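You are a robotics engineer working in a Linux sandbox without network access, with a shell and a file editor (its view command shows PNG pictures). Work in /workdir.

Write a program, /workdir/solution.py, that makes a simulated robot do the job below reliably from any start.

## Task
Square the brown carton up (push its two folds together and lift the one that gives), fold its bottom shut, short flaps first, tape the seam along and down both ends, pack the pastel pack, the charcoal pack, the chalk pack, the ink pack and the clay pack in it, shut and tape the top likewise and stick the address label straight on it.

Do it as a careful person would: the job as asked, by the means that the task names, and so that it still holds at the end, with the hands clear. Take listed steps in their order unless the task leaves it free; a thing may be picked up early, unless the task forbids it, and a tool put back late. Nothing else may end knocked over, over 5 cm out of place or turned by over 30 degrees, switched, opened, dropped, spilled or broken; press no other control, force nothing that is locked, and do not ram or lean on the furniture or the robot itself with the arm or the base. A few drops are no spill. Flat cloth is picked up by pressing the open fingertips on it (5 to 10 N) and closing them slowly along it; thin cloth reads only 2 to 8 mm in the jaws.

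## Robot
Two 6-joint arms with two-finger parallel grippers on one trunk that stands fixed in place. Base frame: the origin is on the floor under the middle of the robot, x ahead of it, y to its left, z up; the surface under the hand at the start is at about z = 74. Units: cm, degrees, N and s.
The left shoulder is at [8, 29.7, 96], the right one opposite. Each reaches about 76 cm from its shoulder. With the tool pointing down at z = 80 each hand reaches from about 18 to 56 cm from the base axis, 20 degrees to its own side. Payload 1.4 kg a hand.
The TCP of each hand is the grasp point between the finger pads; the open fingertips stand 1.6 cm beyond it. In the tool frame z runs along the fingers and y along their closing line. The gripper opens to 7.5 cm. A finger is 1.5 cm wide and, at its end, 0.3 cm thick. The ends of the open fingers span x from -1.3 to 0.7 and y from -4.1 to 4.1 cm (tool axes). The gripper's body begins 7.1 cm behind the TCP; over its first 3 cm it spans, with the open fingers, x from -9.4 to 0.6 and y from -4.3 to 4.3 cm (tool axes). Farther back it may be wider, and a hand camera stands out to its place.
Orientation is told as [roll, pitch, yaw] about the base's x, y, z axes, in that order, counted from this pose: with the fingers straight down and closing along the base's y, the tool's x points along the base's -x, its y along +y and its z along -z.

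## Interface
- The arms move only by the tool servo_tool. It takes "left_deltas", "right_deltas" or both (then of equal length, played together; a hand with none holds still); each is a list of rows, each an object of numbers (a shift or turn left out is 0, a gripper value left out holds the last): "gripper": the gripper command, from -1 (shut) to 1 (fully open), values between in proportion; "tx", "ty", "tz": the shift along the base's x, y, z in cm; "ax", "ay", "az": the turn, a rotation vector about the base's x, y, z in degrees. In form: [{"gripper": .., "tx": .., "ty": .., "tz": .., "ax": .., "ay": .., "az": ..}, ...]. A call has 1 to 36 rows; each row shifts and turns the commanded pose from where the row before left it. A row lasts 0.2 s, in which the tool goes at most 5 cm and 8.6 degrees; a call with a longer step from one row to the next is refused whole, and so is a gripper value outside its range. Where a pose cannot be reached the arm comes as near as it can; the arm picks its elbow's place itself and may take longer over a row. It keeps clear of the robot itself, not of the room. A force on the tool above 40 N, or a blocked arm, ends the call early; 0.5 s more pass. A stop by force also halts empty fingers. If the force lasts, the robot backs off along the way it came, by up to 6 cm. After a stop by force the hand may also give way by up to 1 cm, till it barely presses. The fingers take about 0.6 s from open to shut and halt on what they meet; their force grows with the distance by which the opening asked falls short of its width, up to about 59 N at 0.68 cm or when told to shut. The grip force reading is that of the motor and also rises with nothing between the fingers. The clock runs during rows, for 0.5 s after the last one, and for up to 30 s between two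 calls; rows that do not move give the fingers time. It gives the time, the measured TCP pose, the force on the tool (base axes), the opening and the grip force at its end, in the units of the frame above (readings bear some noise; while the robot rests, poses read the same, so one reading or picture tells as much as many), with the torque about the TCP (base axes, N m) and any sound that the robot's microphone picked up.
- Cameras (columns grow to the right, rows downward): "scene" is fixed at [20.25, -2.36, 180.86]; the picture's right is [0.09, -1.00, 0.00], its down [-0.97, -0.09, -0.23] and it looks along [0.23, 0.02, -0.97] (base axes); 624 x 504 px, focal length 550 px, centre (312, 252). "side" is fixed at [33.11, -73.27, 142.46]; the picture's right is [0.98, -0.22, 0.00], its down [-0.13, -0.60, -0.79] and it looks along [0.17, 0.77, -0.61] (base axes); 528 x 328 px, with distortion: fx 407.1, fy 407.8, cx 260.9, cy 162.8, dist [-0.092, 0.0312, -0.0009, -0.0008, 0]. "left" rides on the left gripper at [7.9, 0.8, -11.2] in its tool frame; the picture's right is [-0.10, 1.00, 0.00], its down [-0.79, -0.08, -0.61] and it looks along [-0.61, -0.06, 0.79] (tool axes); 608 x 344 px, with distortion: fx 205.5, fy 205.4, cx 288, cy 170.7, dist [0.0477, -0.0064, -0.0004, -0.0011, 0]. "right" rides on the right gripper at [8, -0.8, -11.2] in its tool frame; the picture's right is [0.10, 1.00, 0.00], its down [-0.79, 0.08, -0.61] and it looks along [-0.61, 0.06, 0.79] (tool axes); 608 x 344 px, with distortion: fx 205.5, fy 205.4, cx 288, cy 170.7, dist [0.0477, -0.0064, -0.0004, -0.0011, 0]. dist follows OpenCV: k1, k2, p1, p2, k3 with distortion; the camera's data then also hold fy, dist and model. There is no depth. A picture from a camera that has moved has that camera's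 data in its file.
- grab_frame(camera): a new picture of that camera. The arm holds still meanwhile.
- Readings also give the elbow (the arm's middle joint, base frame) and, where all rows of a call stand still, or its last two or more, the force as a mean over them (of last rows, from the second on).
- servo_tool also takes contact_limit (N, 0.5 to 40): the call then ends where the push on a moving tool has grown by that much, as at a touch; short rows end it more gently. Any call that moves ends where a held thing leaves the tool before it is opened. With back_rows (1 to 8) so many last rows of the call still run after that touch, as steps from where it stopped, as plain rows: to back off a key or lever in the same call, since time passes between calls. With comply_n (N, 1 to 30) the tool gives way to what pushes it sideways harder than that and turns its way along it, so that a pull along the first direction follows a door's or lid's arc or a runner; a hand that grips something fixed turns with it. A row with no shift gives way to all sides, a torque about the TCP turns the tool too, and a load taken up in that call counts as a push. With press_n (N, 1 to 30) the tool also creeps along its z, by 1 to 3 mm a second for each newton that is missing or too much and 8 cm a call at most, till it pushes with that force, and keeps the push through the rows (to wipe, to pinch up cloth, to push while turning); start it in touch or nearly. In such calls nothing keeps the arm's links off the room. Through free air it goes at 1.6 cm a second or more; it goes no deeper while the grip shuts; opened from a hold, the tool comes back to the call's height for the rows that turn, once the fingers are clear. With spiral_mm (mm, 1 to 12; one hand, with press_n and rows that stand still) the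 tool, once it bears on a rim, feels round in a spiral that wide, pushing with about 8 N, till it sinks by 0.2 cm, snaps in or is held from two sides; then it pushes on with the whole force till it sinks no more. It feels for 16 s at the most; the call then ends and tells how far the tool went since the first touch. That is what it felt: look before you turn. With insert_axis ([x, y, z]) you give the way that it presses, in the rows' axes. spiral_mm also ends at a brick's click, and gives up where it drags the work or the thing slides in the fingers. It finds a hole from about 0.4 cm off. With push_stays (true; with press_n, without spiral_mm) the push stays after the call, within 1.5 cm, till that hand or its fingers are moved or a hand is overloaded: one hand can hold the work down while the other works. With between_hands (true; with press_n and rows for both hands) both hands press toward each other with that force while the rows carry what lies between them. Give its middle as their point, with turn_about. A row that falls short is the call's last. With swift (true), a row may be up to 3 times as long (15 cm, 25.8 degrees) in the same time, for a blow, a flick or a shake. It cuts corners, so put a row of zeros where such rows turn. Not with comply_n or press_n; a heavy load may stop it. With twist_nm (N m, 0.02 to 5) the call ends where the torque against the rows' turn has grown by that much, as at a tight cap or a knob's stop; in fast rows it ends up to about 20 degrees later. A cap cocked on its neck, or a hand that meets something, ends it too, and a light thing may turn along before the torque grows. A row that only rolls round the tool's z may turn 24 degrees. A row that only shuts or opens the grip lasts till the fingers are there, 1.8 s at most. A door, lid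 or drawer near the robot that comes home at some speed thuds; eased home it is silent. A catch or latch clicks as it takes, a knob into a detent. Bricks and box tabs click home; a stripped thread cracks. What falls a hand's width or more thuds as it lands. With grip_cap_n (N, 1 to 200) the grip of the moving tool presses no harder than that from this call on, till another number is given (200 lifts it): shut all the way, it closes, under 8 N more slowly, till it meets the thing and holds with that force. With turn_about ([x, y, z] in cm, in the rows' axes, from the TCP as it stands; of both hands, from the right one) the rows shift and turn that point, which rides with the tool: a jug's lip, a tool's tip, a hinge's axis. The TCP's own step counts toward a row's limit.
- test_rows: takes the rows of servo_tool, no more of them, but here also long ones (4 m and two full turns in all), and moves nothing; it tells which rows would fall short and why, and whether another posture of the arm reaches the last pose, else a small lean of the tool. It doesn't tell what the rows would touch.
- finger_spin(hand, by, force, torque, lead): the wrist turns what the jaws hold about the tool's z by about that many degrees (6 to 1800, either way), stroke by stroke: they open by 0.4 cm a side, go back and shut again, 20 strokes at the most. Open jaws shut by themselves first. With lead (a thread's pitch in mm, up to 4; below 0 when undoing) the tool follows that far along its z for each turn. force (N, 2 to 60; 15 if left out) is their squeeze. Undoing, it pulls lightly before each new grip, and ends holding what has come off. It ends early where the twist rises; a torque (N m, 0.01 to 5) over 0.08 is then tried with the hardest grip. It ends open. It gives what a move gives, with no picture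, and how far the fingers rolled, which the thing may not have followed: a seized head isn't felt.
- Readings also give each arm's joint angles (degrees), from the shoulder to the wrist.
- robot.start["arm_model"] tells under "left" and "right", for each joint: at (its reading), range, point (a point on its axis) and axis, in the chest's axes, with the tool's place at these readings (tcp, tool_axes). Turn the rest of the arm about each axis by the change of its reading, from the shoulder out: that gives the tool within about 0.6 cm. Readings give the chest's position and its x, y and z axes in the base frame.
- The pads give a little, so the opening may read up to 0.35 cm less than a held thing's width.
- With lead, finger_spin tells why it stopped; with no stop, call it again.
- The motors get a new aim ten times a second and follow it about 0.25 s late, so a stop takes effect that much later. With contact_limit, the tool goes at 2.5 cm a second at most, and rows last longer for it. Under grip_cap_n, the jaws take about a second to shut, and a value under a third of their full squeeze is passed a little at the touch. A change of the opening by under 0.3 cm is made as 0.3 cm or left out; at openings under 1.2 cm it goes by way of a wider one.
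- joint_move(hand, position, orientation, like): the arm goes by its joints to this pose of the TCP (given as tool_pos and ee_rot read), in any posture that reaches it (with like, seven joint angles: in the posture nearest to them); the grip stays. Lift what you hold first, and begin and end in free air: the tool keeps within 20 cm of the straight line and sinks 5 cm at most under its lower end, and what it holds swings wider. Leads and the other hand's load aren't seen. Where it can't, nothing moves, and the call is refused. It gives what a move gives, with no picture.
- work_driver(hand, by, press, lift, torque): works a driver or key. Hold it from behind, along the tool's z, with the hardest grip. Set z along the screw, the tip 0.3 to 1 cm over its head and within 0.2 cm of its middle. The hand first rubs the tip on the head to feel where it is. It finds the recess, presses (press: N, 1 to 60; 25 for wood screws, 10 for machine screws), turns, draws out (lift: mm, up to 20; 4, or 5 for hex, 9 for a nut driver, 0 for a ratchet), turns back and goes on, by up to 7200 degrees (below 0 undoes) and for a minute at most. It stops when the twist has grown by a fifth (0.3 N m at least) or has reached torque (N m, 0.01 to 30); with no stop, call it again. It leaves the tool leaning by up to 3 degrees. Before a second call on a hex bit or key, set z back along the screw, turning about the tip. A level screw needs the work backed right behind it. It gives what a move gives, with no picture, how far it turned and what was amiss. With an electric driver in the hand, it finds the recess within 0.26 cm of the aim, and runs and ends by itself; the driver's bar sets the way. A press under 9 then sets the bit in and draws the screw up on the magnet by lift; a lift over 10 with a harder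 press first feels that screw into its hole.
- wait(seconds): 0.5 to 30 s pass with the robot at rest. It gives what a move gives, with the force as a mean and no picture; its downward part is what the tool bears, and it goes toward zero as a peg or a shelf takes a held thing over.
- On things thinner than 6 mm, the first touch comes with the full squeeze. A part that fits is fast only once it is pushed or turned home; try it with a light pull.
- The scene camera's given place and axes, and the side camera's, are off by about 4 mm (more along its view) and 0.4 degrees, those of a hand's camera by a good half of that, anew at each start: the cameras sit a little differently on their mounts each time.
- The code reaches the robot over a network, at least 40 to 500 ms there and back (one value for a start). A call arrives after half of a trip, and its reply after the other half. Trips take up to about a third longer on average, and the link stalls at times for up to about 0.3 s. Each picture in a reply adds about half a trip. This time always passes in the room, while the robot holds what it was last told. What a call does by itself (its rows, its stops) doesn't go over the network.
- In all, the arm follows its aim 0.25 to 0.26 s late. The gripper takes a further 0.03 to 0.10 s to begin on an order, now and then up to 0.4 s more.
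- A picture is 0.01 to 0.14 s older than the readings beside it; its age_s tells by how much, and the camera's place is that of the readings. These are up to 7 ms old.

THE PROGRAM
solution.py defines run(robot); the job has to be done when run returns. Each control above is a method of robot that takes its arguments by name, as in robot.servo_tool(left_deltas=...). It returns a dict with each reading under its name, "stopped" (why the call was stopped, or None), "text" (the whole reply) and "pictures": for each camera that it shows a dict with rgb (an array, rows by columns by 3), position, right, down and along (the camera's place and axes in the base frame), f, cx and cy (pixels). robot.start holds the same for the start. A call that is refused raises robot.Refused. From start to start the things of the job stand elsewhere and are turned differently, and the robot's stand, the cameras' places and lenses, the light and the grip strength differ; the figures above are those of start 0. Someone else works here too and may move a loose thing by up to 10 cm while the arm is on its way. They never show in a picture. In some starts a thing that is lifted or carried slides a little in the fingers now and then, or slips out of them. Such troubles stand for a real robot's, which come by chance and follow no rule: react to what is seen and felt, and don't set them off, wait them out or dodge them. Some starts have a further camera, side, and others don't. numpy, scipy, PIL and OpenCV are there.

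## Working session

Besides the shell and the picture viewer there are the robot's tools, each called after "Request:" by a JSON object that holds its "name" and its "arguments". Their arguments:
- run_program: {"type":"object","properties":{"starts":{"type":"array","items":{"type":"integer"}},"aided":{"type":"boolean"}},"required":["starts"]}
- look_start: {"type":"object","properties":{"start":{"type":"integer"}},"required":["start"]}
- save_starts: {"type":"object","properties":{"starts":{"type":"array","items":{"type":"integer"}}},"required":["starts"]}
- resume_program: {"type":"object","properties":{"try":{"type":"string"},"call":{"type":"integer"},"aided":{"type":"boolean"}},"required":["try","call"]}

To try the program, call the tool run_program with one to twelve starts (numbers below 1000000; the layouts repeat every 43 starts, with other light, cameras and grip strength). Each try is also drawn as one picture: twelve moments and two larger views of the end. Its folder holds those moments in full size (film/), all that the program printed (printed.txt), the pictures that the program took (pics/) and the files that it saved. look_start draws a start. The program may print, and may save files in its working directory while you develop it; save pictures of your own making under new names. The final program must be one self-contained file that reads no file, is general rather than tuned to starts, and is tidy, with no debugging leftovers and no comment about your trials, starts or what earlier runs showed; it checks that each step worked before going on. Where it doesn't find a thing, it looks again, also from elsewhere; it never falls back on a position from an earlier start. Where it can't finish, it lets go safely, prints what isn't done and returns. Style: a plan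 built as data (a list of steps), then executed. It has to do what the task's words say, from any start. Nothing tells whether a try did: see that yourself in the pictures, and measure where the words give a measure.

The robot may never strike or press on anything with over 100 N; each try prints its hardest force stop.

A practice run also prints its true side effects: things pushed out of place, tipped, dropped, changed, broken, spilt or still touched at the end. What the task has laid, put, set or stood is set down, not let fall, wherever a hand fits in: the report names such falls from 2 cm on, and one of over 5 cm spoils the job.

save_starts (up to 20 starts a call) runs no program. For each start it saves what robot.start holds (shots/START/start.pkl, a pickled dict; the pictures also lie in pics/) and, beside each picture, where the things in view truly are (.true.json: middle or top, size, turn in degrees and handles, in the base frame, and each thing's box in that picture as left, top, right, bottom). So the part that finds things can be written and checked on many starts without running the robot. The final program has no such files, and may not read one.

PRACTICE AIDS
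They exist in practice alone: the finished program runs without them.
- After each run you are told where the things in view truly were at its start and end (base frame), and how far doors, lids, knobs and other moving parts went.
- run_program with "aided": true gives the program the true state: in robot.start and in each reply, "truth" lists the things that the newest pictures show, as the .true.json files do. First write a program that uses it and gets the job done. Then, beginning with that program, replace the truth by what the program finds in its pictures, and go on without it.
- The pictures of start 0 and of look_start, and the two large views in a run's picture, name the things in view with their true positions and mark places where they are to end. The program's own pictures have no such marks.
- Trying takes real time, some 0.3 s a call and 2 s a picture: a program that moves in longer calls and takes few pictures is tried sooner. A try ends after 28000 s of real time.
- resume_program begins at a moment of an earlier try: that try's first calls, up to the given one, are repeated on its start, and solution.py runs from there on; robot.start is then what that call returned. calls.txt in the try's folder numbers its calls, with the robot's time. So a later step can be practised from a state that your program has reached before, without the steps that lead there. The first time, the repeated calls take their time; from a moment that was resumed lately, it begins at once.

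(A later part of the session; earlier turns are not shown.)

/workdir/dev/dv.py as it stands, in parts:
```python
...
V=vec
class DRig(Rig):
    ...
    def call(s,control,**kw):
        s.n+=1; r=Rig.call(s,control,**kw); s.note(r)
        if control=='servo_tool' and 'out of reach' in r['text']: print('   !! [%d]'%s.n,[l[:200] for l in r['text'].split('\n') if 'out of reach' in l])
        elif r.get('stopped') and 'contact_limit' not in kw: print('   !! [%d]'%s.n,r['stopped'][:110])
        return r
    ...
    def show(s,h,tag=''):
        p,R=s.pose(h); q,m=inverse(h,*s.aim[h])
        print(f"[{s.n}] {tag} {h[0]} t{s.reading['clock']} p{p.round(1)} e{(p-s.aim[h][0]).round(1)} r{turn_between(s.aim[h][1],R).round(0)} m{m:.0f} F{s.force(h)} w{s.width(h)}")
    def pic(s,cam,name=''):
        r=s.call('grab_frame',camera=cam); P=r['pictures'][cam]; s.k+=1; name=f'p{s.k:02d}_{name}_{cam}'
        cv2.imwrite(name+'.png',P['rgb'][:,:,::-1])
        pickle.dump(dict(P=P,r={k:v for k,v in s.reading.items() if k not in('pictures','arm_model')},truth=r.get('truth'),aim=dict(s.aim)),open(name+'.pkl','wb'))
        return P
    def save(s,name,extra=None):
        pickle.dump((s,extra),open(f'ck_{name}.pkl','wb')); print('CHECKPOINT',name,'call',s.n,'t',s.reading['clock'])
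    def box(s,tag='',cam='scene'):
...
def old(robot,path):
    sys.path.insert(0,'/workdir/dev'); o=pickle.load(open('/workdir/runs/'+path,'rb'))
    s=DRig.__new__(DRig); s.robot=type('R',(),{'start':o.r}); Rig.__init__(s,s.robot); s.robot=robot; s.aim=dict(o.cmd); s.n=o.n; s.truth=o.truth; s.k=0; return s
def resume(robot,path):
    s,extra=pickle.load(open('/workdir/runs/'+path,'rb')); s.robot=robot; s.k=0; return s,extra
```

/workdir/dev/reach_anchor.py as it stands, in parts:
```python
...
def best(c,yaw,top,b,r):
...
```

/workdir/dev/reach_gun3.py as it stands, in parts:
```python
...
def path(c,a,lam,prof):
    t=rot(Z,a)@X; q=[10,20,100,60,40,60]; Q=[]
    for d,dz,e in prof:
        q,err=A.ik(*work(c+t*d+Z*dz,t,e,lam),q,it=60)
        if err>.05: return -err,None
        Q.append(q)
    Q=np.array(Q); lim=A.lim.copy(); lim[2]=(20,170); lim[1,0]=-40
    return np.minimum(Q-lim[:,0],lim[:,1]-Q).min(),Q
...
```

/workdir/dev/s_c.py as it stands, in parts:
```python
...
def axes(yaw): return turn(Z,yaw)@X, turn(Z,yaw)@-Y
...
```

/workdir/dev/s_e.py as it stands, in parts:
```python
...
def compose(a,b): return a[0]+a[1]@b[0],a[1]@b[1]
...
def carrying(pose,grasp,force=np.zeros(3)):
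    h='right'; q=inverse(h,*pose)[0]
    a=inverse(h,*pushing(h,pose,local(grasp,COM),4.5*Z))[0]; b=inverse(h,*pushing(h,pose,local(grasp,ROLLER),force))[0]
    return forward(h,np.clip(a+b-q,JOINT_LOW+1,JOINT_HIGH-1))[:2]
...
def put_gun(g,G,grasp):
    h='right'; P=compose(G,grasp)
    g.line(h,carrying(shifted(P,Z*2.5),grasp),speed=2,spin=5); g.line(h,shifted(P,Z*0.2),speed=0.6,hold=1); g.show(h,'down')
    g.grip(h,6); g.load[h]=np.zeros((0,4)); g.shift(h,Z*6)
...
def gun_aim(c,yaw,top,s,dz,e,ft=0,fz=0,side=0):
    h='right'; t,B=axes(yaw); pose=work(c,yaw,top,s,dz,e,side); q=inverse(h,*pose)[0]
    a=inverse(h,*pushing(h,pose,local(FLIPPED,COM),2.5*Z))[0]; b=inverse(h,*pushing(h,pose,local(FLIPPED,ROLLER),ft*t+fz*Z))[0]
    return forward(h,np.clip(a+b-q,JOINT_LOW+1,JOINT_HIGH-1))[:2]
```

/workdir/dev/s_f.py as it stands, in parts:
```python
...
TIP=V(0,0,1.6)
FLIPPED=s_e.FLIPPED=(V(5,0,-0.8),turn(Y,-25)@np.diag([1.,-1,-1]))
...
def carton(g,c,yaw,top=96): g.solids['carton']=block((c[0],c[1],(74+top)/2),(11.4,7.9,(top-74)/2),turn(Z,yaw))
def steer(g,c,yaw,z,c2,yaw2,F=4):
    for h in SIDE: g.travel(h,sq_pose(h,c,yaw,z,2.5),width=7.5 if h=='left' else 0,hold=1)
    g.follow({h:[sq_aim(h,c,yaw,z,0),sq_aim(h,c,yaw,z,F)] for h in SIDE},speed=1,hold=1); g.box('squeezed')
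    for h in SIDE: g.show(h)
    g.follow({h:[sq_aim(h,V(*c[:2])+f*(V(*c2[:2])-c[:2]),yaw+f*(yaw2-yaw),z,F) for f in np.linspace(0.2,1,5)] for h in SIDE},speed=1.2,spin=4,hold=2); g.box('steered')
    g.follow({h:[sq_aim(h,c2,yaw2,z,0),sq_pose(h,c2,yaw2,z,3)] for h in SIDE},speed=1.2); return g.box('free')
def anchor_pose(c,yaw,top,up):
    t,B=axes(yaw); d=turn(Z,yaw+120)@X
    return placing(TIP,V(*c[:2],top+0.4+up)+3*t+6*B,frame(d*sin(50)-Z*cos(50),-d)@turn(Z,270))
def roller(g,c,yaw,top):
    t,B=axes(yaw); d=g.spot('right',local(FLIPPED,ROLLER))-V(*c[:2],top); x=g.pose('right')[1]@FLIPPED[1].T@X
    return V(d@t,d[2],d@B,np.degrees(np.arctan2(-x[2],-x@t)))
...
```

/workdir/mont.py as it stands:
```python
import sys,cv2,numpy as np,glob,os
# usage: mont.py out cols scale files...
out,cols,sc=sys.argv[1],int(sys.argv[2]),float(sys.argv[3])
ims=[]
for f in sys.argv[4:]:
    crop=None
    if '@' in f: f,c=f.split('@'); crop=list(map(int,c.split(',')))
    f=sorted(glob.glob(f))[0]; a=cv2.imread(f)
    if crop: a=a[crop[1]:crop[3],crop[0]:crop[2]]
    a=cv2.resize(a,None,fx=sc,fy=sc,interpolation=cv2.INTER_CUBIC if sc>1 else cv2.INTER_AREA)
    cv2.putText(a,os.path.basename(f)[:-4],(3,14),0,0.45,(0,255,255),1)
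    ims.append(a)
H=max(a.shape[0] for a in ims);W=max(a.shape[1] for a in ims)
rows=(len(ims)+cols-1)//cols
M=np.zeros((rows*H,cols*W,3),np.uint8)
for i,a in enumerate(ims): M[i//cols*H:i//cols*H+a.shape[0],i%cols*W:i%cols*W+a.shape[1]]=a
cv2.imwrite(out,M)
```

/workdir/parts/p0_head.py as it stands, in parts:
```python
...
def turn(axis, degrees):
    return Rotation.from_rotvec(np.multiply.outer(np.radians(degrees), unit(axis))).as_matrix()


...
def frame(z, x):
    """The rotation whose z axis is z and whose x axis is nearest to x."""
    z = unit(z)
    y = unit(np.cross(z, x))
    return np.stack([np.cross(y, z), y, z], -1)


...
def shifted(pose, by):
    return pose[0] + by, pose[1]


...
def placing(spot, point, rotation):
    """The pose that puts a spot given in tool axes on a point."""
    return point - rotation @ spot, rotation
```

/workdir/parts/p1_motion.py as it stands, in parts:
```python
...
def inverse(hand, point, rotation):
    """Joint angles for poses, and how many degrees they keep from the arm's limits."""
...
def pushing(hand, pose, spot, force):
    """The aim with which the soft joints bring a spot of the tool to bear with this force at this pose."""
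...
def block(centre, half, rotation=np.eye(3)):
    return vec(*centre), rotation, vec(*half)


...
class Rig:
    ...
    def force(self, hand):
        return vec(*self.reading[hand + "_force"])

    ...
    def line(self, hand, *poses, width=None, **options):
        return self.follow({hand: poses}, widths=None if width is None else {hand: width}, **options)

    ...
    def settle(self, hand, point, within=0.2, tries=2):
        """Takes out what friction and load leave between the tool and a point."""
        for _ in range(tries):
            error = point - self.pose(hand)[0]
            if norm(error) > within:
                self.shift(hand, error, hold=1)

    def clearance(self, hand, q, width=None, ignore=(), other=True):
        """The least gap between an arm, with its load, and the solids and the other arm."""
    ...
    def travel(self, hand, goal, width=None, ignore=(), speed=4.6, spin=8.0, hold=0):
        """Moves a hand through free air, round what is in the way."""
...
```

View /workdir/v/a.png

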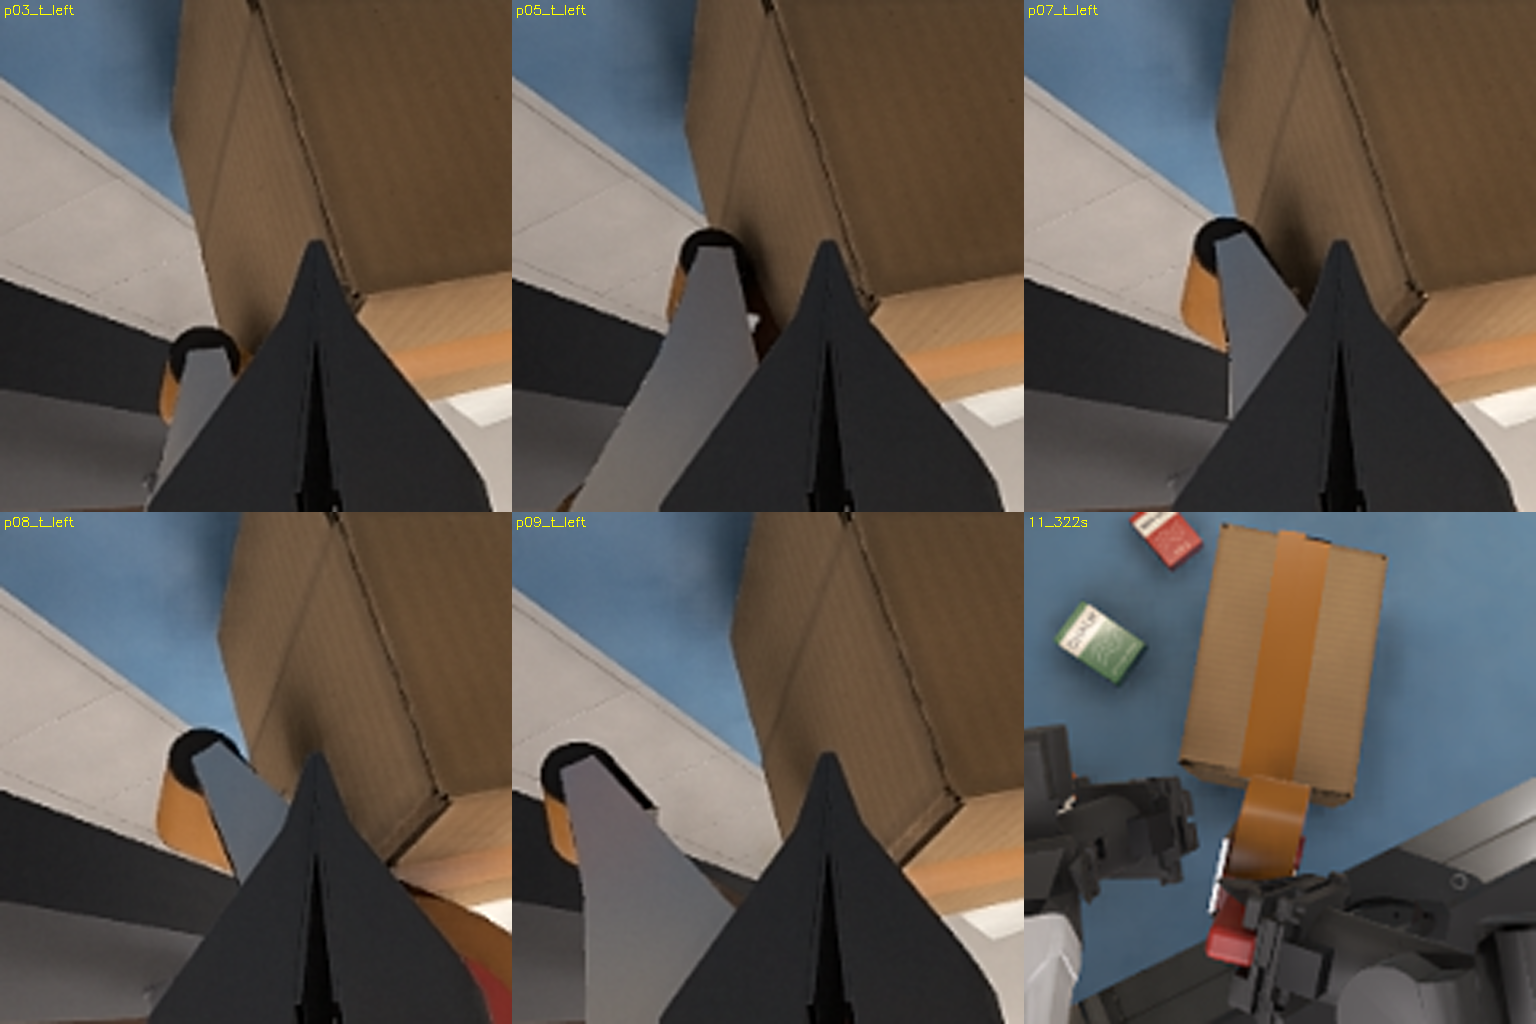

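```bash
cd /workdir && cat >> dev/s_f.py <<'E'
def eye_pose(g,h,eye,target,high=22):
    s=SIDE[h]; Rc=Rotation.from_matrix(np.array([(-0.10*s,1,0),(-0.79,-0.08*s,-0.61),(-0.61,-0.06*s,0.79)]).T).as_matrix(); best=[]
    for a in range(0,360,15):
        R=frame(target-eye,X+Z)@turn(Z,a)@turn(X,-high)@Rc.T; P=placing(V(7.9,0.8*s,-11.2),eye,R); q,m=inverse(h,*P)
        best.append((min(m,20)+5*min(g.clearance(h,q,0),4),a,P))
    return max(best,key=lambda x:x[0])
def look(g,h,eye,target,name='v'):
    b=eye_pose(g,h,eye,target); 
    if b[0]<22: print('poor look',b[0]); return
    g.travel(h,b[2],width=0 if not len(g.load[h]) else None,hold=1); return g.pic(h,name)
E
cat > solution.py <<'E'
import sys; sys.path.insert(0,'/workdir/dev')
from s_f import *
def run(robot):
    g,(c,yaw)=resume(robot,'051_start39/ck_down.pkl'); top=91.85; t,B=axes(yaw); h='right'
    g.aim['right']=gun_aim(c,yaw,top,16,-5,75,0,0,side=0.5); g.reading=robot.start; g.n=245
    g.line(h,gun_aim(c,yaw,top,17,6,60),speed=1.5); c,yaw=g.box('up'); carton(g,c,yaw,92); g.pic('left','a')
    G=(V(40.7,-42.5,76.9),turn(Z,52))
    g.travel(h,carrying(shifted(compose(G,FLIPPED),Z*8),FLIPPED)); put_gun(g,G,FLIPPED); g.pic('scene'); c,yaw=g.box('gun down'); carton(g,c,yaw,92)
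    g.solids['gun']=block(G[0]+G[1]@V(9,1.5,0),(16,6.5,2.9),G[1])
    g.save('taped',(c,yaw))
    t,B=axes(yaw); C=V(*c[:2],88)
    look(g,'left',C+t*27+B*10+Z*12,C+t*11)
    look(g,'right',C-t*24-B*16+Z*10,C-t*11)
E
```

```text
(no output)
```

Request:
{"name": "resume_program", "arguments": {"try": "051_start39", "call": 245, "aided": true}}

```text
start 39: the program ran to its end; ended at 348 s after 14 calls; force stops 0; side effects: none; picture: runs/052_start39/film.png
truly, at the start (base frame, cm): brown carton middle [33.1, 3.2, 74.2], turned -80.0 degrees; pastel pack middle [41.2, 26.0, 75.2], turned -178.0 degrees; brown carton inside top [28.7, 2.5, 81.8], turned -80.0 degrees; charcoal pack middle [30.7, 37.0, 75.1], turned 94.0 degrees; chalk pack middle [55.1, 13.8, 75.4], turned -60.0 degrees; ink pack middle [63.8, 33.4, 76.0], turned -92.0 degrees; clay pack middle [63.3, 2.5, 75.2], turned -75.0 degrees; address label middle [68.5, -21.7, 81.5], turned -100.0 degrees; brown carton front bottom flap middle [24.3, 1.8, 74.2], turned to 0.0 degrees (shut 90.0, open 0.0); brown carton left bottom flap middle [24.1, 5.3, 74.8], turned to 0.0 degrees (shut 90.0, open 0.0); brown carton back bottom flap middle [26.8, -13.0, 75.1], turned to 0.0 degrees (shut 90.0, open 0.0); brown carton left wall middle [32.5, 6.7, 74.8], turned to 2.0 degrees (shut 90.0, open 0.0); brown carton back wall middle [35.6, -11.5, 75.1], turned to 178.0 degrees (shut 90.0, open 0.0); brown carton right bottom flap middle [27.8, -16.4, 74.4], turned to -0.0 degrees (shut 90.0, open 0.0); brown carton right wall middle [36.2, -15.0, 74.4], turned to 2.0 degrees (shut 90.0, open 0.0); brown carton front top flap middle [41.8, 4.7, 74.2], turned to 0.0 degrees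 (shut 90.0, open 0.0)
truly, at the end (base frame, cm): brown carton middle [38.2, -7.9, 86.6], turned -35.0 degrees; pastel pack middle [41.2, 26.0, 75.2], turned -178.0 degrees; brown carton inside top [42.5, -1.6, 91.1], turned -35.0 degrees; charcoal pack middle [30.7, 37.0, 75.1], turned 94.0 degrees; chalk pack middle [55.1, 13.8, 75.4], turned -60.0 degrees; ink pack middle [63.8, 33.4, 76.0], turned -92.0 degrees; clay pack middle [63.3, 2.5, 75.2], turned -75.0 degrees; address label middle [68.5, -21.7, 81.5], turned -100.0 degrees; brown carton left wall middle [33.6, 4.6, 86.6], turned to 87.6 degrees (shut 90.0, open 0.0); brown carton right bottom flap middle [48.9, -5.9, 91.2], turned to 91.5 degrees (shut 90.0, open 0.0); brown carton left bottom flap middle [36.6, 2.3, 90.9], turned to 95.6 degrees (shut 90.0, open 0.0); brown carton right wall middle [52.0, -8.2, 86.6], turned to 87.6 degrees (shut 90.0, open 0.0); brown carton front bottom flap middle [40.3, -4.8, 91.7], turned to 90.4 degrees (shut 90.0, open 0.0); brown carton left top flap middle [33.6, 4.6, 78.2], turned to -0.0 degrees (shut 90.0, open 0.0); brown carton back bottom flap middle [45.2, 1.2, 91.7], turned to 90.3 degrees (shut 90.0, open 0.0); brown carton right top flap middle [51.9, -8.1, 78.2], turned to 1.2 degrees (shut 90.0, open 0.0)
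truly, parts that move: brown carton front bottom flap turns from 90 (shut) to 0 (open) degrees: 0 at the start, 0 to 90.5 on the way, 90.4 at the end; brown carton left bottom flap turns from 90 (shut) to 0 (open) degrees: 0 at the start, 0 to 95.7 on the way, 95.6 at the end; brown carton back bottom flap turns from 90 (shut) to 0 (open) degrees: 0 at the start, 0 to 90.4 on the way, 90.3 at the end; brown carton left wall turns from 90 (shut) to 0 (open) degrees: 2 at the start, 2 to 87.6 on the way, 87.6 at the end; brown carton back wall turns from 90 (shut) to 0 (open) degrees: 178 at the start, 92.4 to 178 on the way, 92.4 at the end; brown carton right bottom flap turns from 90 (shut) to 0 (open) degrees: -0 at the start, -0 to 91.6 on the way, 91.5 at the end; brown carton right wall turns from 90 (shut) to 0 (open) degrees: 2 at the start, 2 to 87.6 on the way, 87.6 at the end; brown carton front top flap turns from 90 (shut) to 0 (open) degrees: 0 at the start, 0 to 1 on the way, 1 at the end
up c [42.8 -1.8 86.6] yaw 145.0 axis [[0.0, 0.0, 1.0]] shear 87.6 bb90 fb90 lb96 F [-0. -1.  1.] [ 1. -3. -8.]
[251] down r t335.6 p[ 43.3 -39.   76.2] e[-0.4 -0.4 -0.1] r[-2.  2.  1.] m18 F[ 0.4  0.5 -1.1] w2.18
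gun down c [42.8 -1.8 86.6] yaw 145.0 axis [[0.0, 0.0, 1.0]] shear 87.6 bb90 fb90 lb96 F [ 0. -0.  0.] [0. 0. 0.]
CHECKPOINT taped call 255 t 338.2
   route right [257] clearance [0.9 2.  2.9 3.6 4.4 5.4 6.6 6.4 4.7 2.7 2. ]
```

```bash
cd /workdir && R=runs/052_start39; python mont.py v/a.png 2 1.25 $R/p01_a_left.png $R/p02__scene.png@0,60,608,404 $R/p03_v_left.png $R/p04_v_right.png
```

```text
(no output)
```

View /workdir/v/a.png

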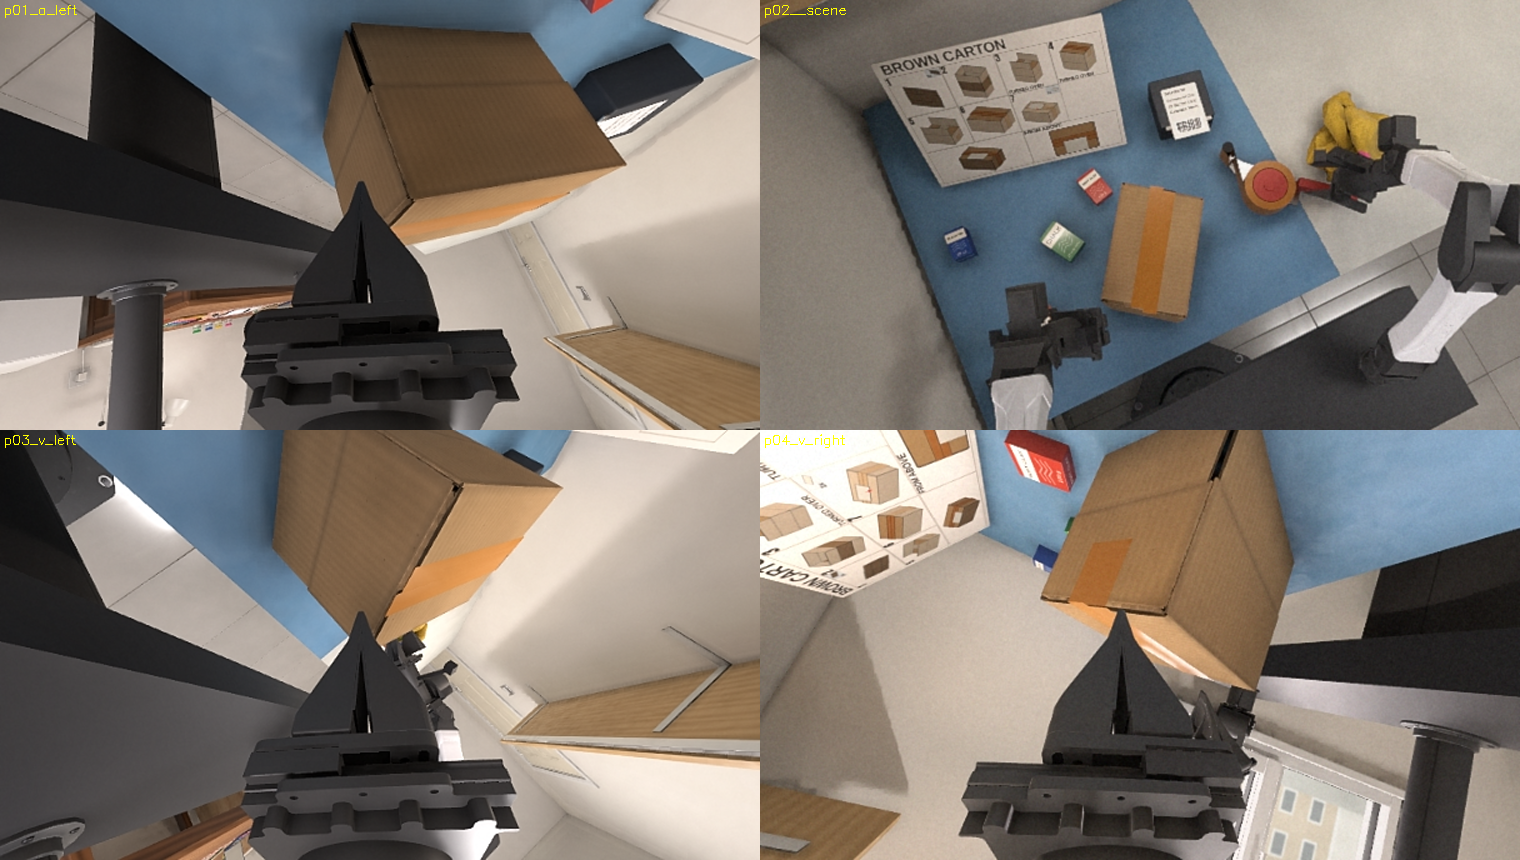

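```bash
cd /workdir && python - <<'E'
s=open('dev/dv.py').read()
s=s.replace("        if control=='servo_tool' and 'out of reach'","""        for l in r.get('text','').split('\\n'):
            if any(w in l.lower() for w in ('sound','heard','micro')): print('   SOUND [%d]'%s.n,l[:200])
        if control=='servo_tool' and 'out of reach'""")
open('dev/dv.py','w').write(s)
import pickle,sys; sys.path.insert(0,'dev')
from s_f import *
g,_=pickle.load(open('runs/051_start39/ck_down.pkl','rb')); print(g.reading.keys()); print(g.reading['text'][:900])
E
cat > solution.py <<'E'
import sys; sys.path.insert(0,'/workdir/dev')
from s_f import *
def run(robot):
    g,(c,yaw)=resume(robot,'051_start39/ck_far.pkl'); top=91.85; t,B=axes(yaw); h='right'
    def go(*pts,pic=False,speed=0.8):
        g.line(h,*[gun_aim(c,yaw,top,*p,side=0.5) for p in pts],speed=speed,spin=4); r=roller(g,c,yaw,top)
        print('want',pts[-1],'got',r.round(1),'F',(g.force(h)@t).round(1),g.force(h)[2],end=' '); g.box('')
        if pic: g.pic('left','t')
    C=V(*c[:2],88); look(g,'left',C+t*19+B*23+Z*6,C+t*12)
    go((10.5,1.2,47,0,-1.5)); go((11.4,0.8,45,0,-1),pic=True); go((11.6,0,43,-1,-0.5)); go((11.6,-1,42,-2,0),pic=True); go((11.2,-3,42,-2,0),pic=True); go((10.8,-5,42,-2,0),pic=True)
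    g.save('down',(c,yaw))
    go((15,-5,42,0,0),pic=True); go((18,0,42,0,0),pic=True); go((20,8,42,0,0),pic=True); go((20,14,42,0,0),pic=True); g.pic('scene')
E
```

```text
dict_keys(['stopped', 'text', 'clock', 'left_tool_pos', 'left_ee_rot', 'left_force', 'left_moment', 'left_width', 'left_finger_force', 'left_joint angles', 'left_elbow', 'right_tool_pos', 'right_ee_rot', 'right_force', 'right_moment', 'right_width', 'right_finger_force', 'right_joint angles', 'right_elbow', "right joints allow a turn about the tool's z of", 'chest position', 'chest axes', 'truth', 'pictures'])
clock: 312.4
left_tool_pos: [36.13, 14.62, 93.1]
left_ee_rot: [17.6, -34.0, -116.4]
left_force: [-0.7, -0.1, 0.7]
left_moment: [-0.02, -0.02, 0.01]
left_width: 0.0
left_finger_force: 40.4
left_joint angles: [16.8, 2.1, 0.0, 116.7, 46.4, 54.8, -89.5]
left_elbow: [8.8, 29.1, 122.41]
right_tool_pos: [22.74, 12.83, 101.97]
right_ee_rot: [-64.9, -38.2, 110.9]
right_force: [-0.4, 0.7, -1.7]
right_moment: [0.16, 0.19, 0.05]
right_width: 2.18
right_finger_force: 56.1
right_joint angles: [85.4, 9.6, 0.0, 113.4, -5.0, 134.8, -28.5]
right_elbow: [6.49, -23.6, 122.0]
right joints allow a turn about the tool's z of: [150.0, -80.0]
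chest position: [-0.01, -0.02, 96.0]
chest axes: [[1.0, 0.0, 0.0], [0.0, 1.0, 0.0], [0.0, 0.0, 1.0]]
```

Request:
{"name": "resume_program", "arguments": {"try": "051_start39", "call": 220, "aided": true}}

```text
start 39: the program ran to its end; ended at 333 s after 32 calls; force stops 0; side effects: parcel gun is still touched; picture: runs/053_start39/film.png
truly, at the start (base frame, cm): brown carton middle [33.1, 3.2, 74.2], turned -80.0 degrees; pastel pack middle [41.2, 26.0, 75.2], turned -178.0 degrees; brown carton inside top [28.7, 2.5, 81.8], turned -80.0 degrees; charcoal pack middle [30.7, 37.0, 75.1], turned 94.0 degrees; chalk pack middle [55.1, 13.8, 75.4], turned -60.0 degrees; ink pack middle [63.8, 33.4, 76.0], turned -92.0 degrees; clay pack middle [63.3, 2.5, 75.2], turned -75.0 degrees; address label middle [68.5, -21.7, 81.5], turned -100.0 degrees; brown carton front bottom flap middle [24.3, 1.8, 74.2], turned to 0.0 degrees (shut 90.0, open 0.0); brown carton left bottom flap middle [24.1, 5.3, 74.8], turned to 0.0 degrees (shut 90.0, open 0.0); brown carton back bottom flap middle [26.8, -13.0, 75.1], turned to 0.0 degrees (shut 90.0, open 0.0); brown carton left wall middle [32.5, 6.7, 74.8], turned to 2.0 degrees (shut 90.0, open 0.0); brown carton back wall middle [35.6, -11.5, 75.1], turned to 178.0 degrees (shut 90.0, open 0.0); brown carton right bottom flap middle [27.8, -16.4, 74.4], turned to -0.0 degrees (shut 90.0, open 0.0); brown carton right wall middle [36.2, -15.0, 74.4], turned to 2.0 degrees (shut 90.0, open 0.0); brown carton front top flap middle [41.8, 4.7, 74.2], turned to 0.0 degrees (shut 90.0, open 0.0)
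truly, at the end (base frame, cm): brown carton middle [37.2, -7.4, 86.6], turned -34.0 degrees; pastel pack middle [41.2, 26.0, 75.2], turned -178.0 degrees; brown carton inside top [41.4, -1.0, 91.1], turned -34.0 degrees; charcoal pack middle [30.7, 37.0, 75.1], turned 94.0 degrees; chalk pack middle [55.1, 13.8, 75.4], turned -60.0 degrees; ink pack middle [63.8, 33.4, 76.0], turned -92.0 degrees; clay pack middle [63.3, 2.5, 75.2], turned -75.0 degrees; address label middle [68.5, -21.7, 81.5], turned -100.0 degrees; red tape gun middle [17.1, 15.3, 118.4], turned -37.0 degrees; brown carton left wall middle [32.4, 5.0, 86.6], turned to 87.6 degrees (shut 90.0, open 0.0); brown carton left bottom flap middle [35.5, 2.7, 90.9], turned to 95.7 degrees (shut 90.0, open 0.0); brown carton left top flap middle [32.4, 5.0, 78.2], turned to -0.0 degrees (shut 90.0, open 0.0); brown carton back wall middle [46.2, 5.0, 86.6], turned to 92.4 degrees (shut 90.0, open 0.0); brown carton back bottom flap middle [44.1, 1.8, 91.7], turned to 90.3 degrees (shut 90.0, open 0.0); brown carton back top flap middle [46.1, 4.9, 77.8], turned to 1.4 degrees (shut 90.0, open 0.0); brown carton front bottom flap middle [39.3, -4.3, 91.7], turned to 90.4 degrees (shut 90.0, open 0.0)
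truly, parts that move: brown carton front bottom flap turns from 90 (shut) to 0 (open) degrees: 0 at the start, 0 to 90.5 on the way, 90.4 at the end; brown carton left bottom flap turns from 90 (shut) to 0 (open) degrees: 0 at the start, 0 to 95.7 on the way, 95.7 at the end; brown carton back bottom flap turns from 90 (shut) to 0 (open) degrees: 0 at the start, 0 to 90.4 on the way, 90.3 at the end; brown carton left wall turns from 90 (shut) to 0 (open) degrees: 2 at the start, 2 to 87.6 on the way, 87.6 at the end; brown carton back wall turns from 90 (shut) to 0 (open) degrees: 178 at the start, 92.4 to 178 on the way, 92.4 at the end; brown carton right bottom flap turns from 90 (shut) to 0 (open) degrees: -0 at the start, -0 to 91.6 on the way, 91.6 at the end; brown carton right wall turns from 90 (shut) to 0 (open) degrees: 2 at the start, 2 to 2 on the way, 2 at the end; brown carton front top flap turns from 90 (shut) to 0 (open) degrees: 0 at the start, 0 to 1 on the way, 1 at the end
   route left [220] clearance [0.3 1.8 3.2 4.9 5.9 7.4 8.8 9.1 8.2 6.8 6.2]
want (10.5, 1.2, 47, 0, -1.5) got [11.6 -0.9 -0.3 49.1] F -1.1 -4.9  c [40.8 -0.4 86.6] yaw 146.0 axis [[0.0, 0.0, 1.0]] shear 87.6 bb90 bt2 fb90 lb96 F [-0. -0.  2.] [ 0. -2. -5.]
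want (11.4, 0.8, 45, 0, -1) got [12.  -0.9 -0.5 46.9] F -1.3 -3.6  c [40.8 -0.4 86.6] yaw 146.0 axis [[0.0, 0.0, 1.0]] shear 87.6 bb90 bt2 fb90 lb96 F [-0. -1.  1.] [ 1. -1. -4.]
want (11.6, 0, 43, -1, -0.5) got [11.2 -0.5 -0.3 43.7] F 0.3 -3.5  c [40.8 -0.4 86.6] yaw 146.0 axis [[0.0, 0.0, 1.0]] shear 87.6 bb90 bt2 fb90 lb96 F [-0. -1.  1.] [-0. -0. -4.]
want (11.6, -1, 42, -2, 0) got [10.5 -0.7 -0.5 41.5] F -0.5 -1.8  c [41.3 -0.9 86.6] yaw 146.0 axis [[0.0, 0.0, 1.0]] shear 87.6 bb90 fb90 lb96 F [ 1. -1.  1.] [ 0. -0. -2.]
want (11.2, -3, 42, -2, 0) got [10.1 -2.5 -0.8 40.8] F 1.0 -2.9  c [41.6 -1.1 86.6] yaw 146.0 axis [[0.0, 0.0, 1.0]] shear 87.6 bb90 fb90 lb96 F [ 0. -1.  2.] [-1.  1. -3.]
want (10.8, -5, 42, -2, 0) got [ 9.8 -4.4 -0.8 40.7] F 0.3 -3.4  c [41.7 -1.2 86.6] yaw 146.0 axis [[0.0, 0.0, 1.0]] shear 87.6 bb90 fb90 lb96 F [-0. -1.  2.] [-1. -1. -3.]
CHECKPOINT down call 239 t 322.1
want (15, -5, 42, 0, 0) got [15.  -5.6  0.3 42.8] F -2.7 -4.9  c [41.7 -1.2 86.6] yaw 146.0 axis [[0.0, 0.0, 1.0]] shear 87.6 bb90 fb90 lb96 F [-0. -0.  1.] [ 1. -4. -5.]
   SOUND [243] heard: snap
want (18, 0, 42, 0, 0) got [18.1 -0.6  0.7 43.2] F -3.4 -4.8  c [41.7 -1.2 86.6] yaw 146.0 axis [[0.0, 0.0, 1.0]] shear 87.6 bb90 fb90 lb96 F [-0. -2.  1.] [ 1. -4. -5.]
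want (20, 8, 42, 0, 0) got [20.   7.2  0.7 43.1] F -4.7 -6.8  c [41.7 -1.2 86.6] yaw 146.0 axis [[0.0, 0.0, 1.0]] shear 87.6 bb90 fb90 lb96 F [-1.  0.  1.] [ 2. -5. -7.]
want (20, 14, 42, 0, 0) got [20.2 13.4  0.9 43.2] F -3.4 -8.1  c [41.7 -1.2 86.6] yaw 146.0 axis [[0.0, 0.0, 1.0]] shear 87.6 bb90 fb90 lb96 F [ 0. -1.  0.] [ 2. -4. -8.]
```

```bash
cd /workdir && R=runs/053_start39; python mont.py v/a.png 3 1.7 $(for f in $R/p0*_left.png; do echo $f@140,0,440,200; done)
```

```text
(no output)
```

View /workdir/v/a.png

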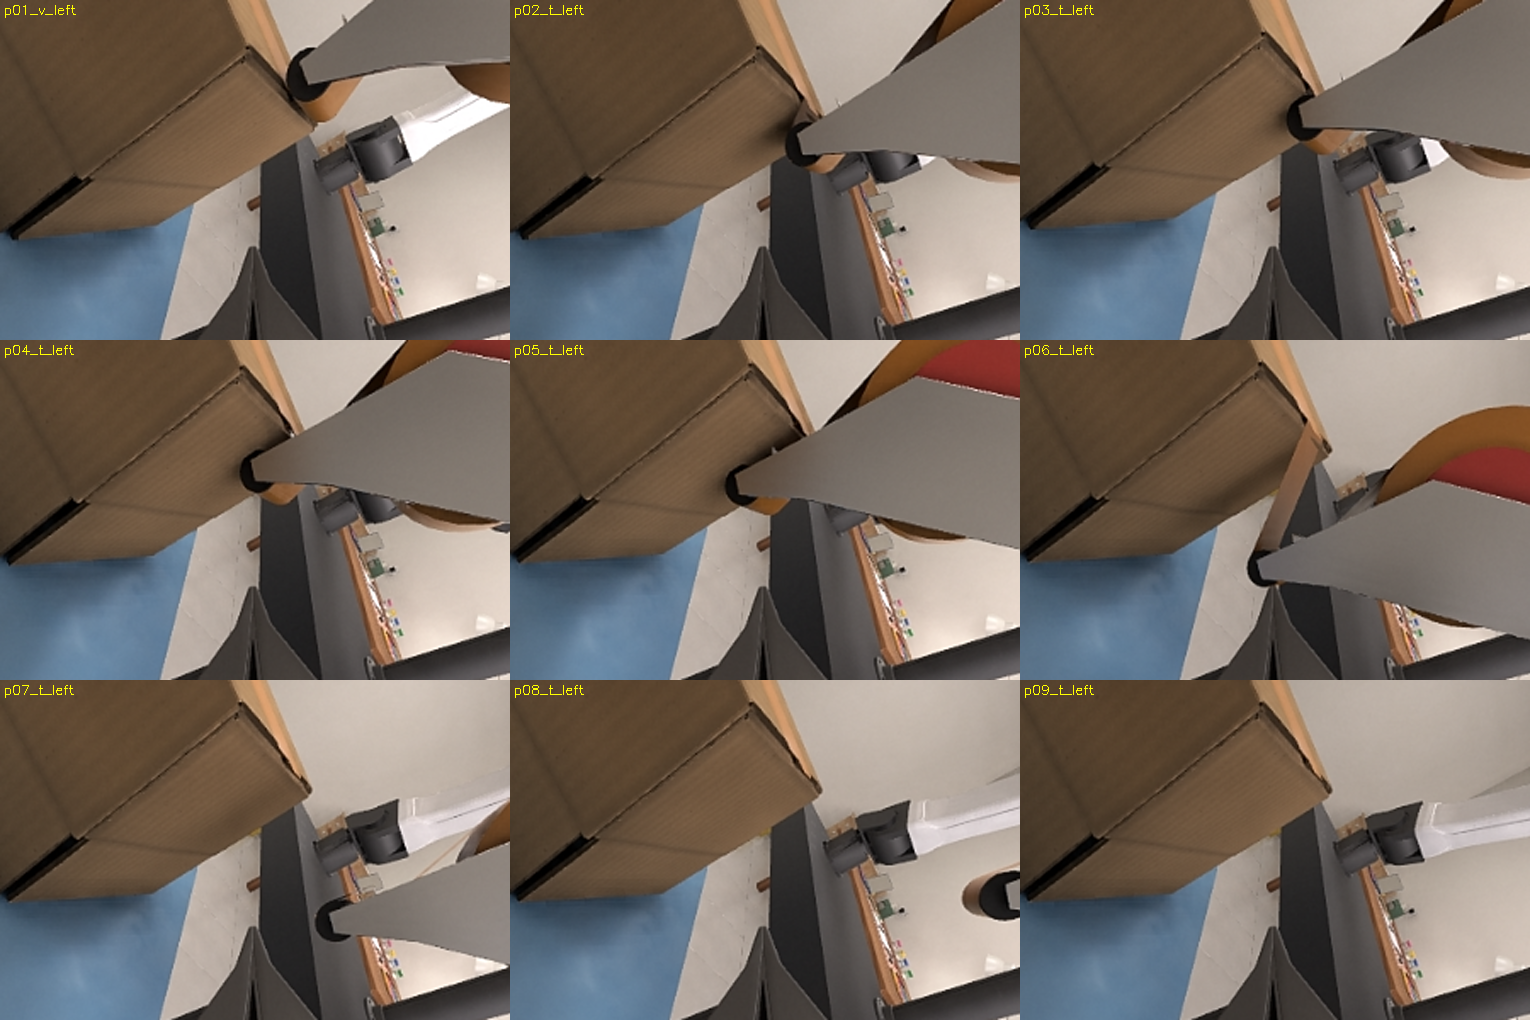

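```bash
cd /workdir
python - <<'E'
s=open('/workdir/dev/s_f.py').read()
s=s.replace("def anchor_pose(c,yaw,top,up):","def anchor_pose(c,yaw,top,up,s=0,b=3):").replace("+3*t+6*B,frame","+s*t+b*B,frame")
open('/workdir/dev/s_f.py','w').write(s)
E
cat > solution.py <<'E'
import sys; sys.path.insert(0,'/workdir/dev')
from s_f import *
def run(robot):
    g,(c,yaw)=resume(robot,'051_start39/ck_far.pkl'); top=91.85; t,B=axes(yaw); h='right'
    def go(*pts,pic=False,speed=0.8):
        g.line(h,*[gun_aim(c,yaw,top,*p,side=0.5) for p in pts],speed=speed,spin=4); r=roller(g,c,yaw,top)
        print('want',pts[-1],'got',r.round(1),'F',(g.force(h)@t).round(1),g.force(h)[2],end=' '); g.box('')
        if pic: g.pic('left','t')
    P=anchor_pose(c,yaw,top,3); g.travel('left',P,hold=1); g.settle('left',P[0],0.3,1)
    g.line('left',anchor_pose(c,yaw,top,0),pushing('left',anchor_pose(c,yaw,top,0),TIP,-18*Z),speed=1.5); g.show('left'); g.box('anchored')
    g.save('anch',(c,yaw))
    go((11,1.2,46,-1,-2),pic=True); go((12,0.6,44,-2,-1),pic=True); go((12.6,-1,42,-4,0),pic=True); go((12.6,-3,42,-5,0)); go((12.6,-5.5,42,-5,0),pic=True)
    g.save('down',(c,yaw))
    for e in (48,54,60,66,72,78): go((12.6,-5.5,e,-5,0))
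    go((14,-5.5,70,0,0),pic=True); go((17,-3,60,0,0)); go((19,7,55,0,0),pic=True)
    g.line('left',anchor_pose(c,yaw,top,0),anchor_pose(c,yaw,top,5,b=8),speed=2)
    C=V(*c[:2],88); look(g,'left',C+t*22+B*21+Z*6,C+t*12)
E
```

```text
(no output)
```

Request:
{"name": "resume_program", "arguments": {"try": "051_start39", "call": 220, "aided": true}}

```text
start 39: the program ran to its end; ended at 345 s after 41 calls; force stops 0; side effects: parcel gun is still touched; picture: runs/054_start39/film.png
truly, at the start (base frame, cm): brown carton middle [33.1, 3.2, 74.2], turned -80.0 degrees; pastel pack middle [41.2, 26.0, 75.2], turned -178.0 degrees; brown carton inside top [28.7, 2.5, 81.8], turned -80.0 degrees; charcoal pack middle [30.7, 37.0, 75.1], turned 94.0 degrees; chalk pack middle [55.1, 13.8, 75.4], turned -60.0 degrees; ink pack middle [63.8, 33.4, 76.0], turned -92.0 degrees; clay pack middle [63.3, 2.5, 75.2], turned -75.0 degrees; address label middle [68.5, -21.7, 81.5], turned -100.0 degrees; brown carton front bottom flap middle [24.3, 1.8, 74.2], turned to 0.0 degrees (shut 90.0, open 0.0); brown carton left bottom flap middle [24.1, 5.3, 74.8], turned to 0.0 degrees (shut 90.0, open 0.0); brown carton back bottom flap middle [26.8, -13.0, 75.1], turned to 0.0 degrees (shut 90.0, open 0.0); brown carton left wall middle [32.5, 6.7, 74.8], turned to 2.0 degrees (shut 90.0, open 0.0); brown carton back wall middle [35.6, -11.5, 75.1], turned to 178.0 degrees (shut 90.0, open 0.0); brown carton right bottom flap middle [27.8, -16.4, 74.4], turned to -0.0 degrees (shut 90.0, open 0.0); brown carton right wall middle [36.2, -15.0, 74.4], turned to 2.0 degrees (shut 90.0, open 0.0); brown carton front top flap middle [41.8, 4.7,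 74.2], turned to 0.0 degrees (shut 90.0, open 0.0)
truly, at the end (base frame, cm): brown carton middle [36.2, -6.7, 86.6], turned -34.0 degrees; pastel pack middle [41.2, 26.0, 75.2], turned -178.0 degrees; brown carton inside top [40.5, -0.4, 91.1], turned -34.0 degrees; charcoal pack middle [30.7, 37.0, 75.1], turned 94.0 degrees; chalk pack middle [55.1, 13.8, 75.4], turned -60.0 degrees; ink pack middle [63.8, 33.4, 76.0], turned -92.0 degrees; clay pack middle [63.3, 2.5, 75.2], turned -75.0 degrees; address label middle [68.5, -21.7, 81.5], turned -100.0 degrees; red tape gun middle [20.1, 13.0, 112.5], turned -38.0 degrees; brown carton left wall middle [31.6, 5.8, 86.6], turned to 87.6 degrees (shut 90.0, open 0.0); brown carton left bottom flap middle [34.6, 3.5, 90.9], turned to 95.7 degrees (shut 90.0, open 0.0); brown carton back bottom flap middle [43.2, 2.5, 91.7], turned to 90.4 degrees (shut 90.0, open 0.0); brown carton back wall middle [45.4, 5.6, 86.6], turned to 92.4 degrees (shut 90.0, open 0.0); brown carton left top flap middle [31.6, 5.8, 78.2], turned to -0.0 degrees (shut 90.0, open 0.0); brown carton front bottom flap middle [38.3, -3.6, 91.7], turned to 90.4 degrees (shut 90.0, open 0.0); brown carton back top flap middle [45.3, 5.6, 77.8], turned to 0.8 degrees (shut 90.0, open 0.0)
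truly, parts that move: brown carton front bottom flap turns from 90 (shut) to 0 (open) degrees: 0 at the start, 0 to 90.4 on the way, 90.4 at the end; brown carton left bottom flap turns from 90 (shut) to 0 (open) degrees: 0 at the start, 0 to 95.7 on the way, 95.7 at the end; brown carton back bottom flap turns from 90 (shut) to 0 (open) degrees: 0 at the start, 0 to 90.4 on the way, 90.4 at the end; brown carton left wall turns from 90 (shut) to 0 (open) degrees: 2 at the start, 2 to 87.6 on the way, 87.6 at the end; brown carton back wall turns from 90 (shut) to 0 (open) degrees: 178 at the start, 92.4 to 178 on the way, 92.4 at the end; brown carton right bottom flap turns from 90 (shut) to 0 (open) degrees: -0 at the start, -0 to 91.6 on the way, 91.6 at the end; brown carton right wall turns from 90 (shut) to 0 (open) degrees: 2 at the start, 2 to 87.6 on the way, 87.6 at the end; brown carton front top flap turns from 90 (shut) to 0 (open) degrees: 0 at the start, 0 to 0 on the way, 0 at the end
9  c [40.8 -0.4 86.6] yaw 146.0 axis [[0.0, 0.0, 1.0]] shear 87.6 bb90 fb90 lb96 rb92 F [-1.  2. 19.] [ 0. -2. -5.]
want (12, 0.6, 44, -2, -1) got [11.1 -1.  -1.3 43.7] F -0.9 -5.7  c [40.8 -0.4 86.6] yaw 146.0 axis [[0.0, 0.0, 1.0]] shear 87.6 bb90 fb90 lb96 rb92 F [-0.  2. 20.] [-0. -2. -6.]
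want (12.6, -1, 42, -4, 0) got [10.8 -0.6 -0.9 40.3] F 2.1 -3.1  c [40.8 -0.4 86.6] yaw 146.0 axis [[0.0, 0.0, 1.0]] shear 87.6 bb90 fb90 lb96 rb92 F [ 0.  0. 18.] [-2.  1. -3.]
want (12.6, -3, 42, -5, 0) got [10.8 -2.2 -0.8 40.1] F 2.3 -2.0  c [40.8 -0.4 86.6] yaw 146.0 axis [[0.0, 0.0, 1.0]] shear 87.6 bb90 fb90 lb96 rb92 F [-1.  2. 19.] [-2.  2. -2.]
want (12.6, -5.5, 42, -5, 0) got [10.8 -4.6 -0.6 39.7] F 2.5 -2.2  c [40.8 -0.4 86.6] yaw 146.0 axis [[0.0, 0.0, 1.0]] shear 87.6 bb90 fb90 lb96 rb92 F [-1.  1. 18.] [-2.  2. -2.]
CHECKPOINT down call 238 t 320.9
   SOUND [239] heard: snap
want (12.6, -5.5, 48, -5, 0) got [10.6 -5.4 -0.4 43.9] F 5.0 -4.0  c [40.8 -0.4 86.6] yaw 146.0 axis [[0.0, 0.0, 1.0]] shear 87.6 bb90 fb90 lb96 rb92 F [-1.  2. 19.] [-2.  5. -4.]
want (12.6, -5.5, 54, -5, 0) got [10.8 -5.4 -0.4 49.8] F 6.4 -2.8  c [40.8 -0.4 86.6] yaw 146.0 axis [[0.0, 0.0, 1.0]] shear 87.6 bb90 fb90 lb96 rb92 F [-1.  2. 18.] [-4.  5. -3.]
want (12.6, -5.5, 60, -5, 0) got [11.  -5.3  0.1 56.4] F 6.6 -3.2  c [40.8 -0.4 86.6] yaw 146.0 axis [[0.0, 0.0, 1.0]] shear 87.6 bb90 fb90 lb96 rb92 F [-1.  1. 18.] [-4.  5. -3.]
want (12.6, -5.5, 66, -5, 0) got [11.2 -5.   0.8 62.8] F 5.9 -2.1  c [40.8 -0.4 86.6] yaw 146.0 axis [[0.0, 0.0, 1.0]] shear 87.6 bb90 fb90 lb96 rb92 F [-1.  2. 19.] [-4.  4. -2.]
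want (12.6, -5.5, 72, -5, 0) got [11.5 -4.6  1.4 69.3] F 5.9 -2.1  c [40.8 -0.4 86.6] yaw 146.0 axis [[0.0, 0.0, 1.0]] shear 87.6 bb90 fb90 lb96 rb92 F [-1.  1. 18.] [-4.  4. -2.]
want (12.6, -5.5, 78, -5, 0) got [11.7 -4.2  2.  75.5] F 6.0 -0.2  c [40.8 -0.4 86.6] yaw 146.0 axis [[0.0, 0.0, 1.0]] shear 87.6 bb90 fb90 lb96 rb92 F [-1.  1. 18.] [-4.  4. -0.]
want (14, -5.5, 70, 0, 0) got [14.4 -5.5  0.  70.8] F -0.9 -3.1  c [40.8 -0.5 86.6] yaw 146.0 axis [[0.0, 0.0, 1.0]] shear 87.6 bb90 fb90 lb96 rb92 F [-1.  2. 19.] [-0. -2. -3.]
want (17, -3, 60, 0, 0) got [17.8 -4.  -0.1 62. ] F -2.0 -5.9  c [40.8 -0.5 86.6] yaw 146.0 axis [[0.0, 0.0, 1.0]] shear 87.6 bb90 fb90 lb96 rb92 F [-0.  1. 19.] [ 0. -3. -6.]
want (19, 7, 55, 0, 0) got [19.8  6.2  0.4 57.2] F -2.6 -7.4  c [40.8 -0.5 86.6] yaw 146.0 axis [[0.0, 0.0, 1.0]] shear 87.6 bb90 fb90 lb96 rb92 F [-1.  1. 19.] [ 0. -4. -7.]
```

```bash
cd /workdir && R=runs/054_start39; head -4 $R/printed.txt | cut -c1-200; python mont.py v/a.png 2 1.2 $R/p01_t_left.png $R/p04_t_left.png $R/p06_t_left.png $R/p07_v_left.png
```

```text
   route left [220] clearance [ 0.3  1.9  6.   9.8  9.4  8.5  7.7  6.8  5.6  2.3 -0.7]
[223]  l t313.3 p[42.7  3.7 93.1] e[ 1.1 -3.3  8.1] r[-14.  -4.  -1.] m41 F[-0.1  1.  18.4] w0.0
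anchored c [40.8 -0.4 86.6] yaw 146.0 axis [[0.0, 0.0, 1.0]] shear 87.6 bb90 fb90 lb96 rb92 F [-0.  1. 18.] [ 1. -1. -0.]
CHECKPOINT anch call 224 t 313.3
```

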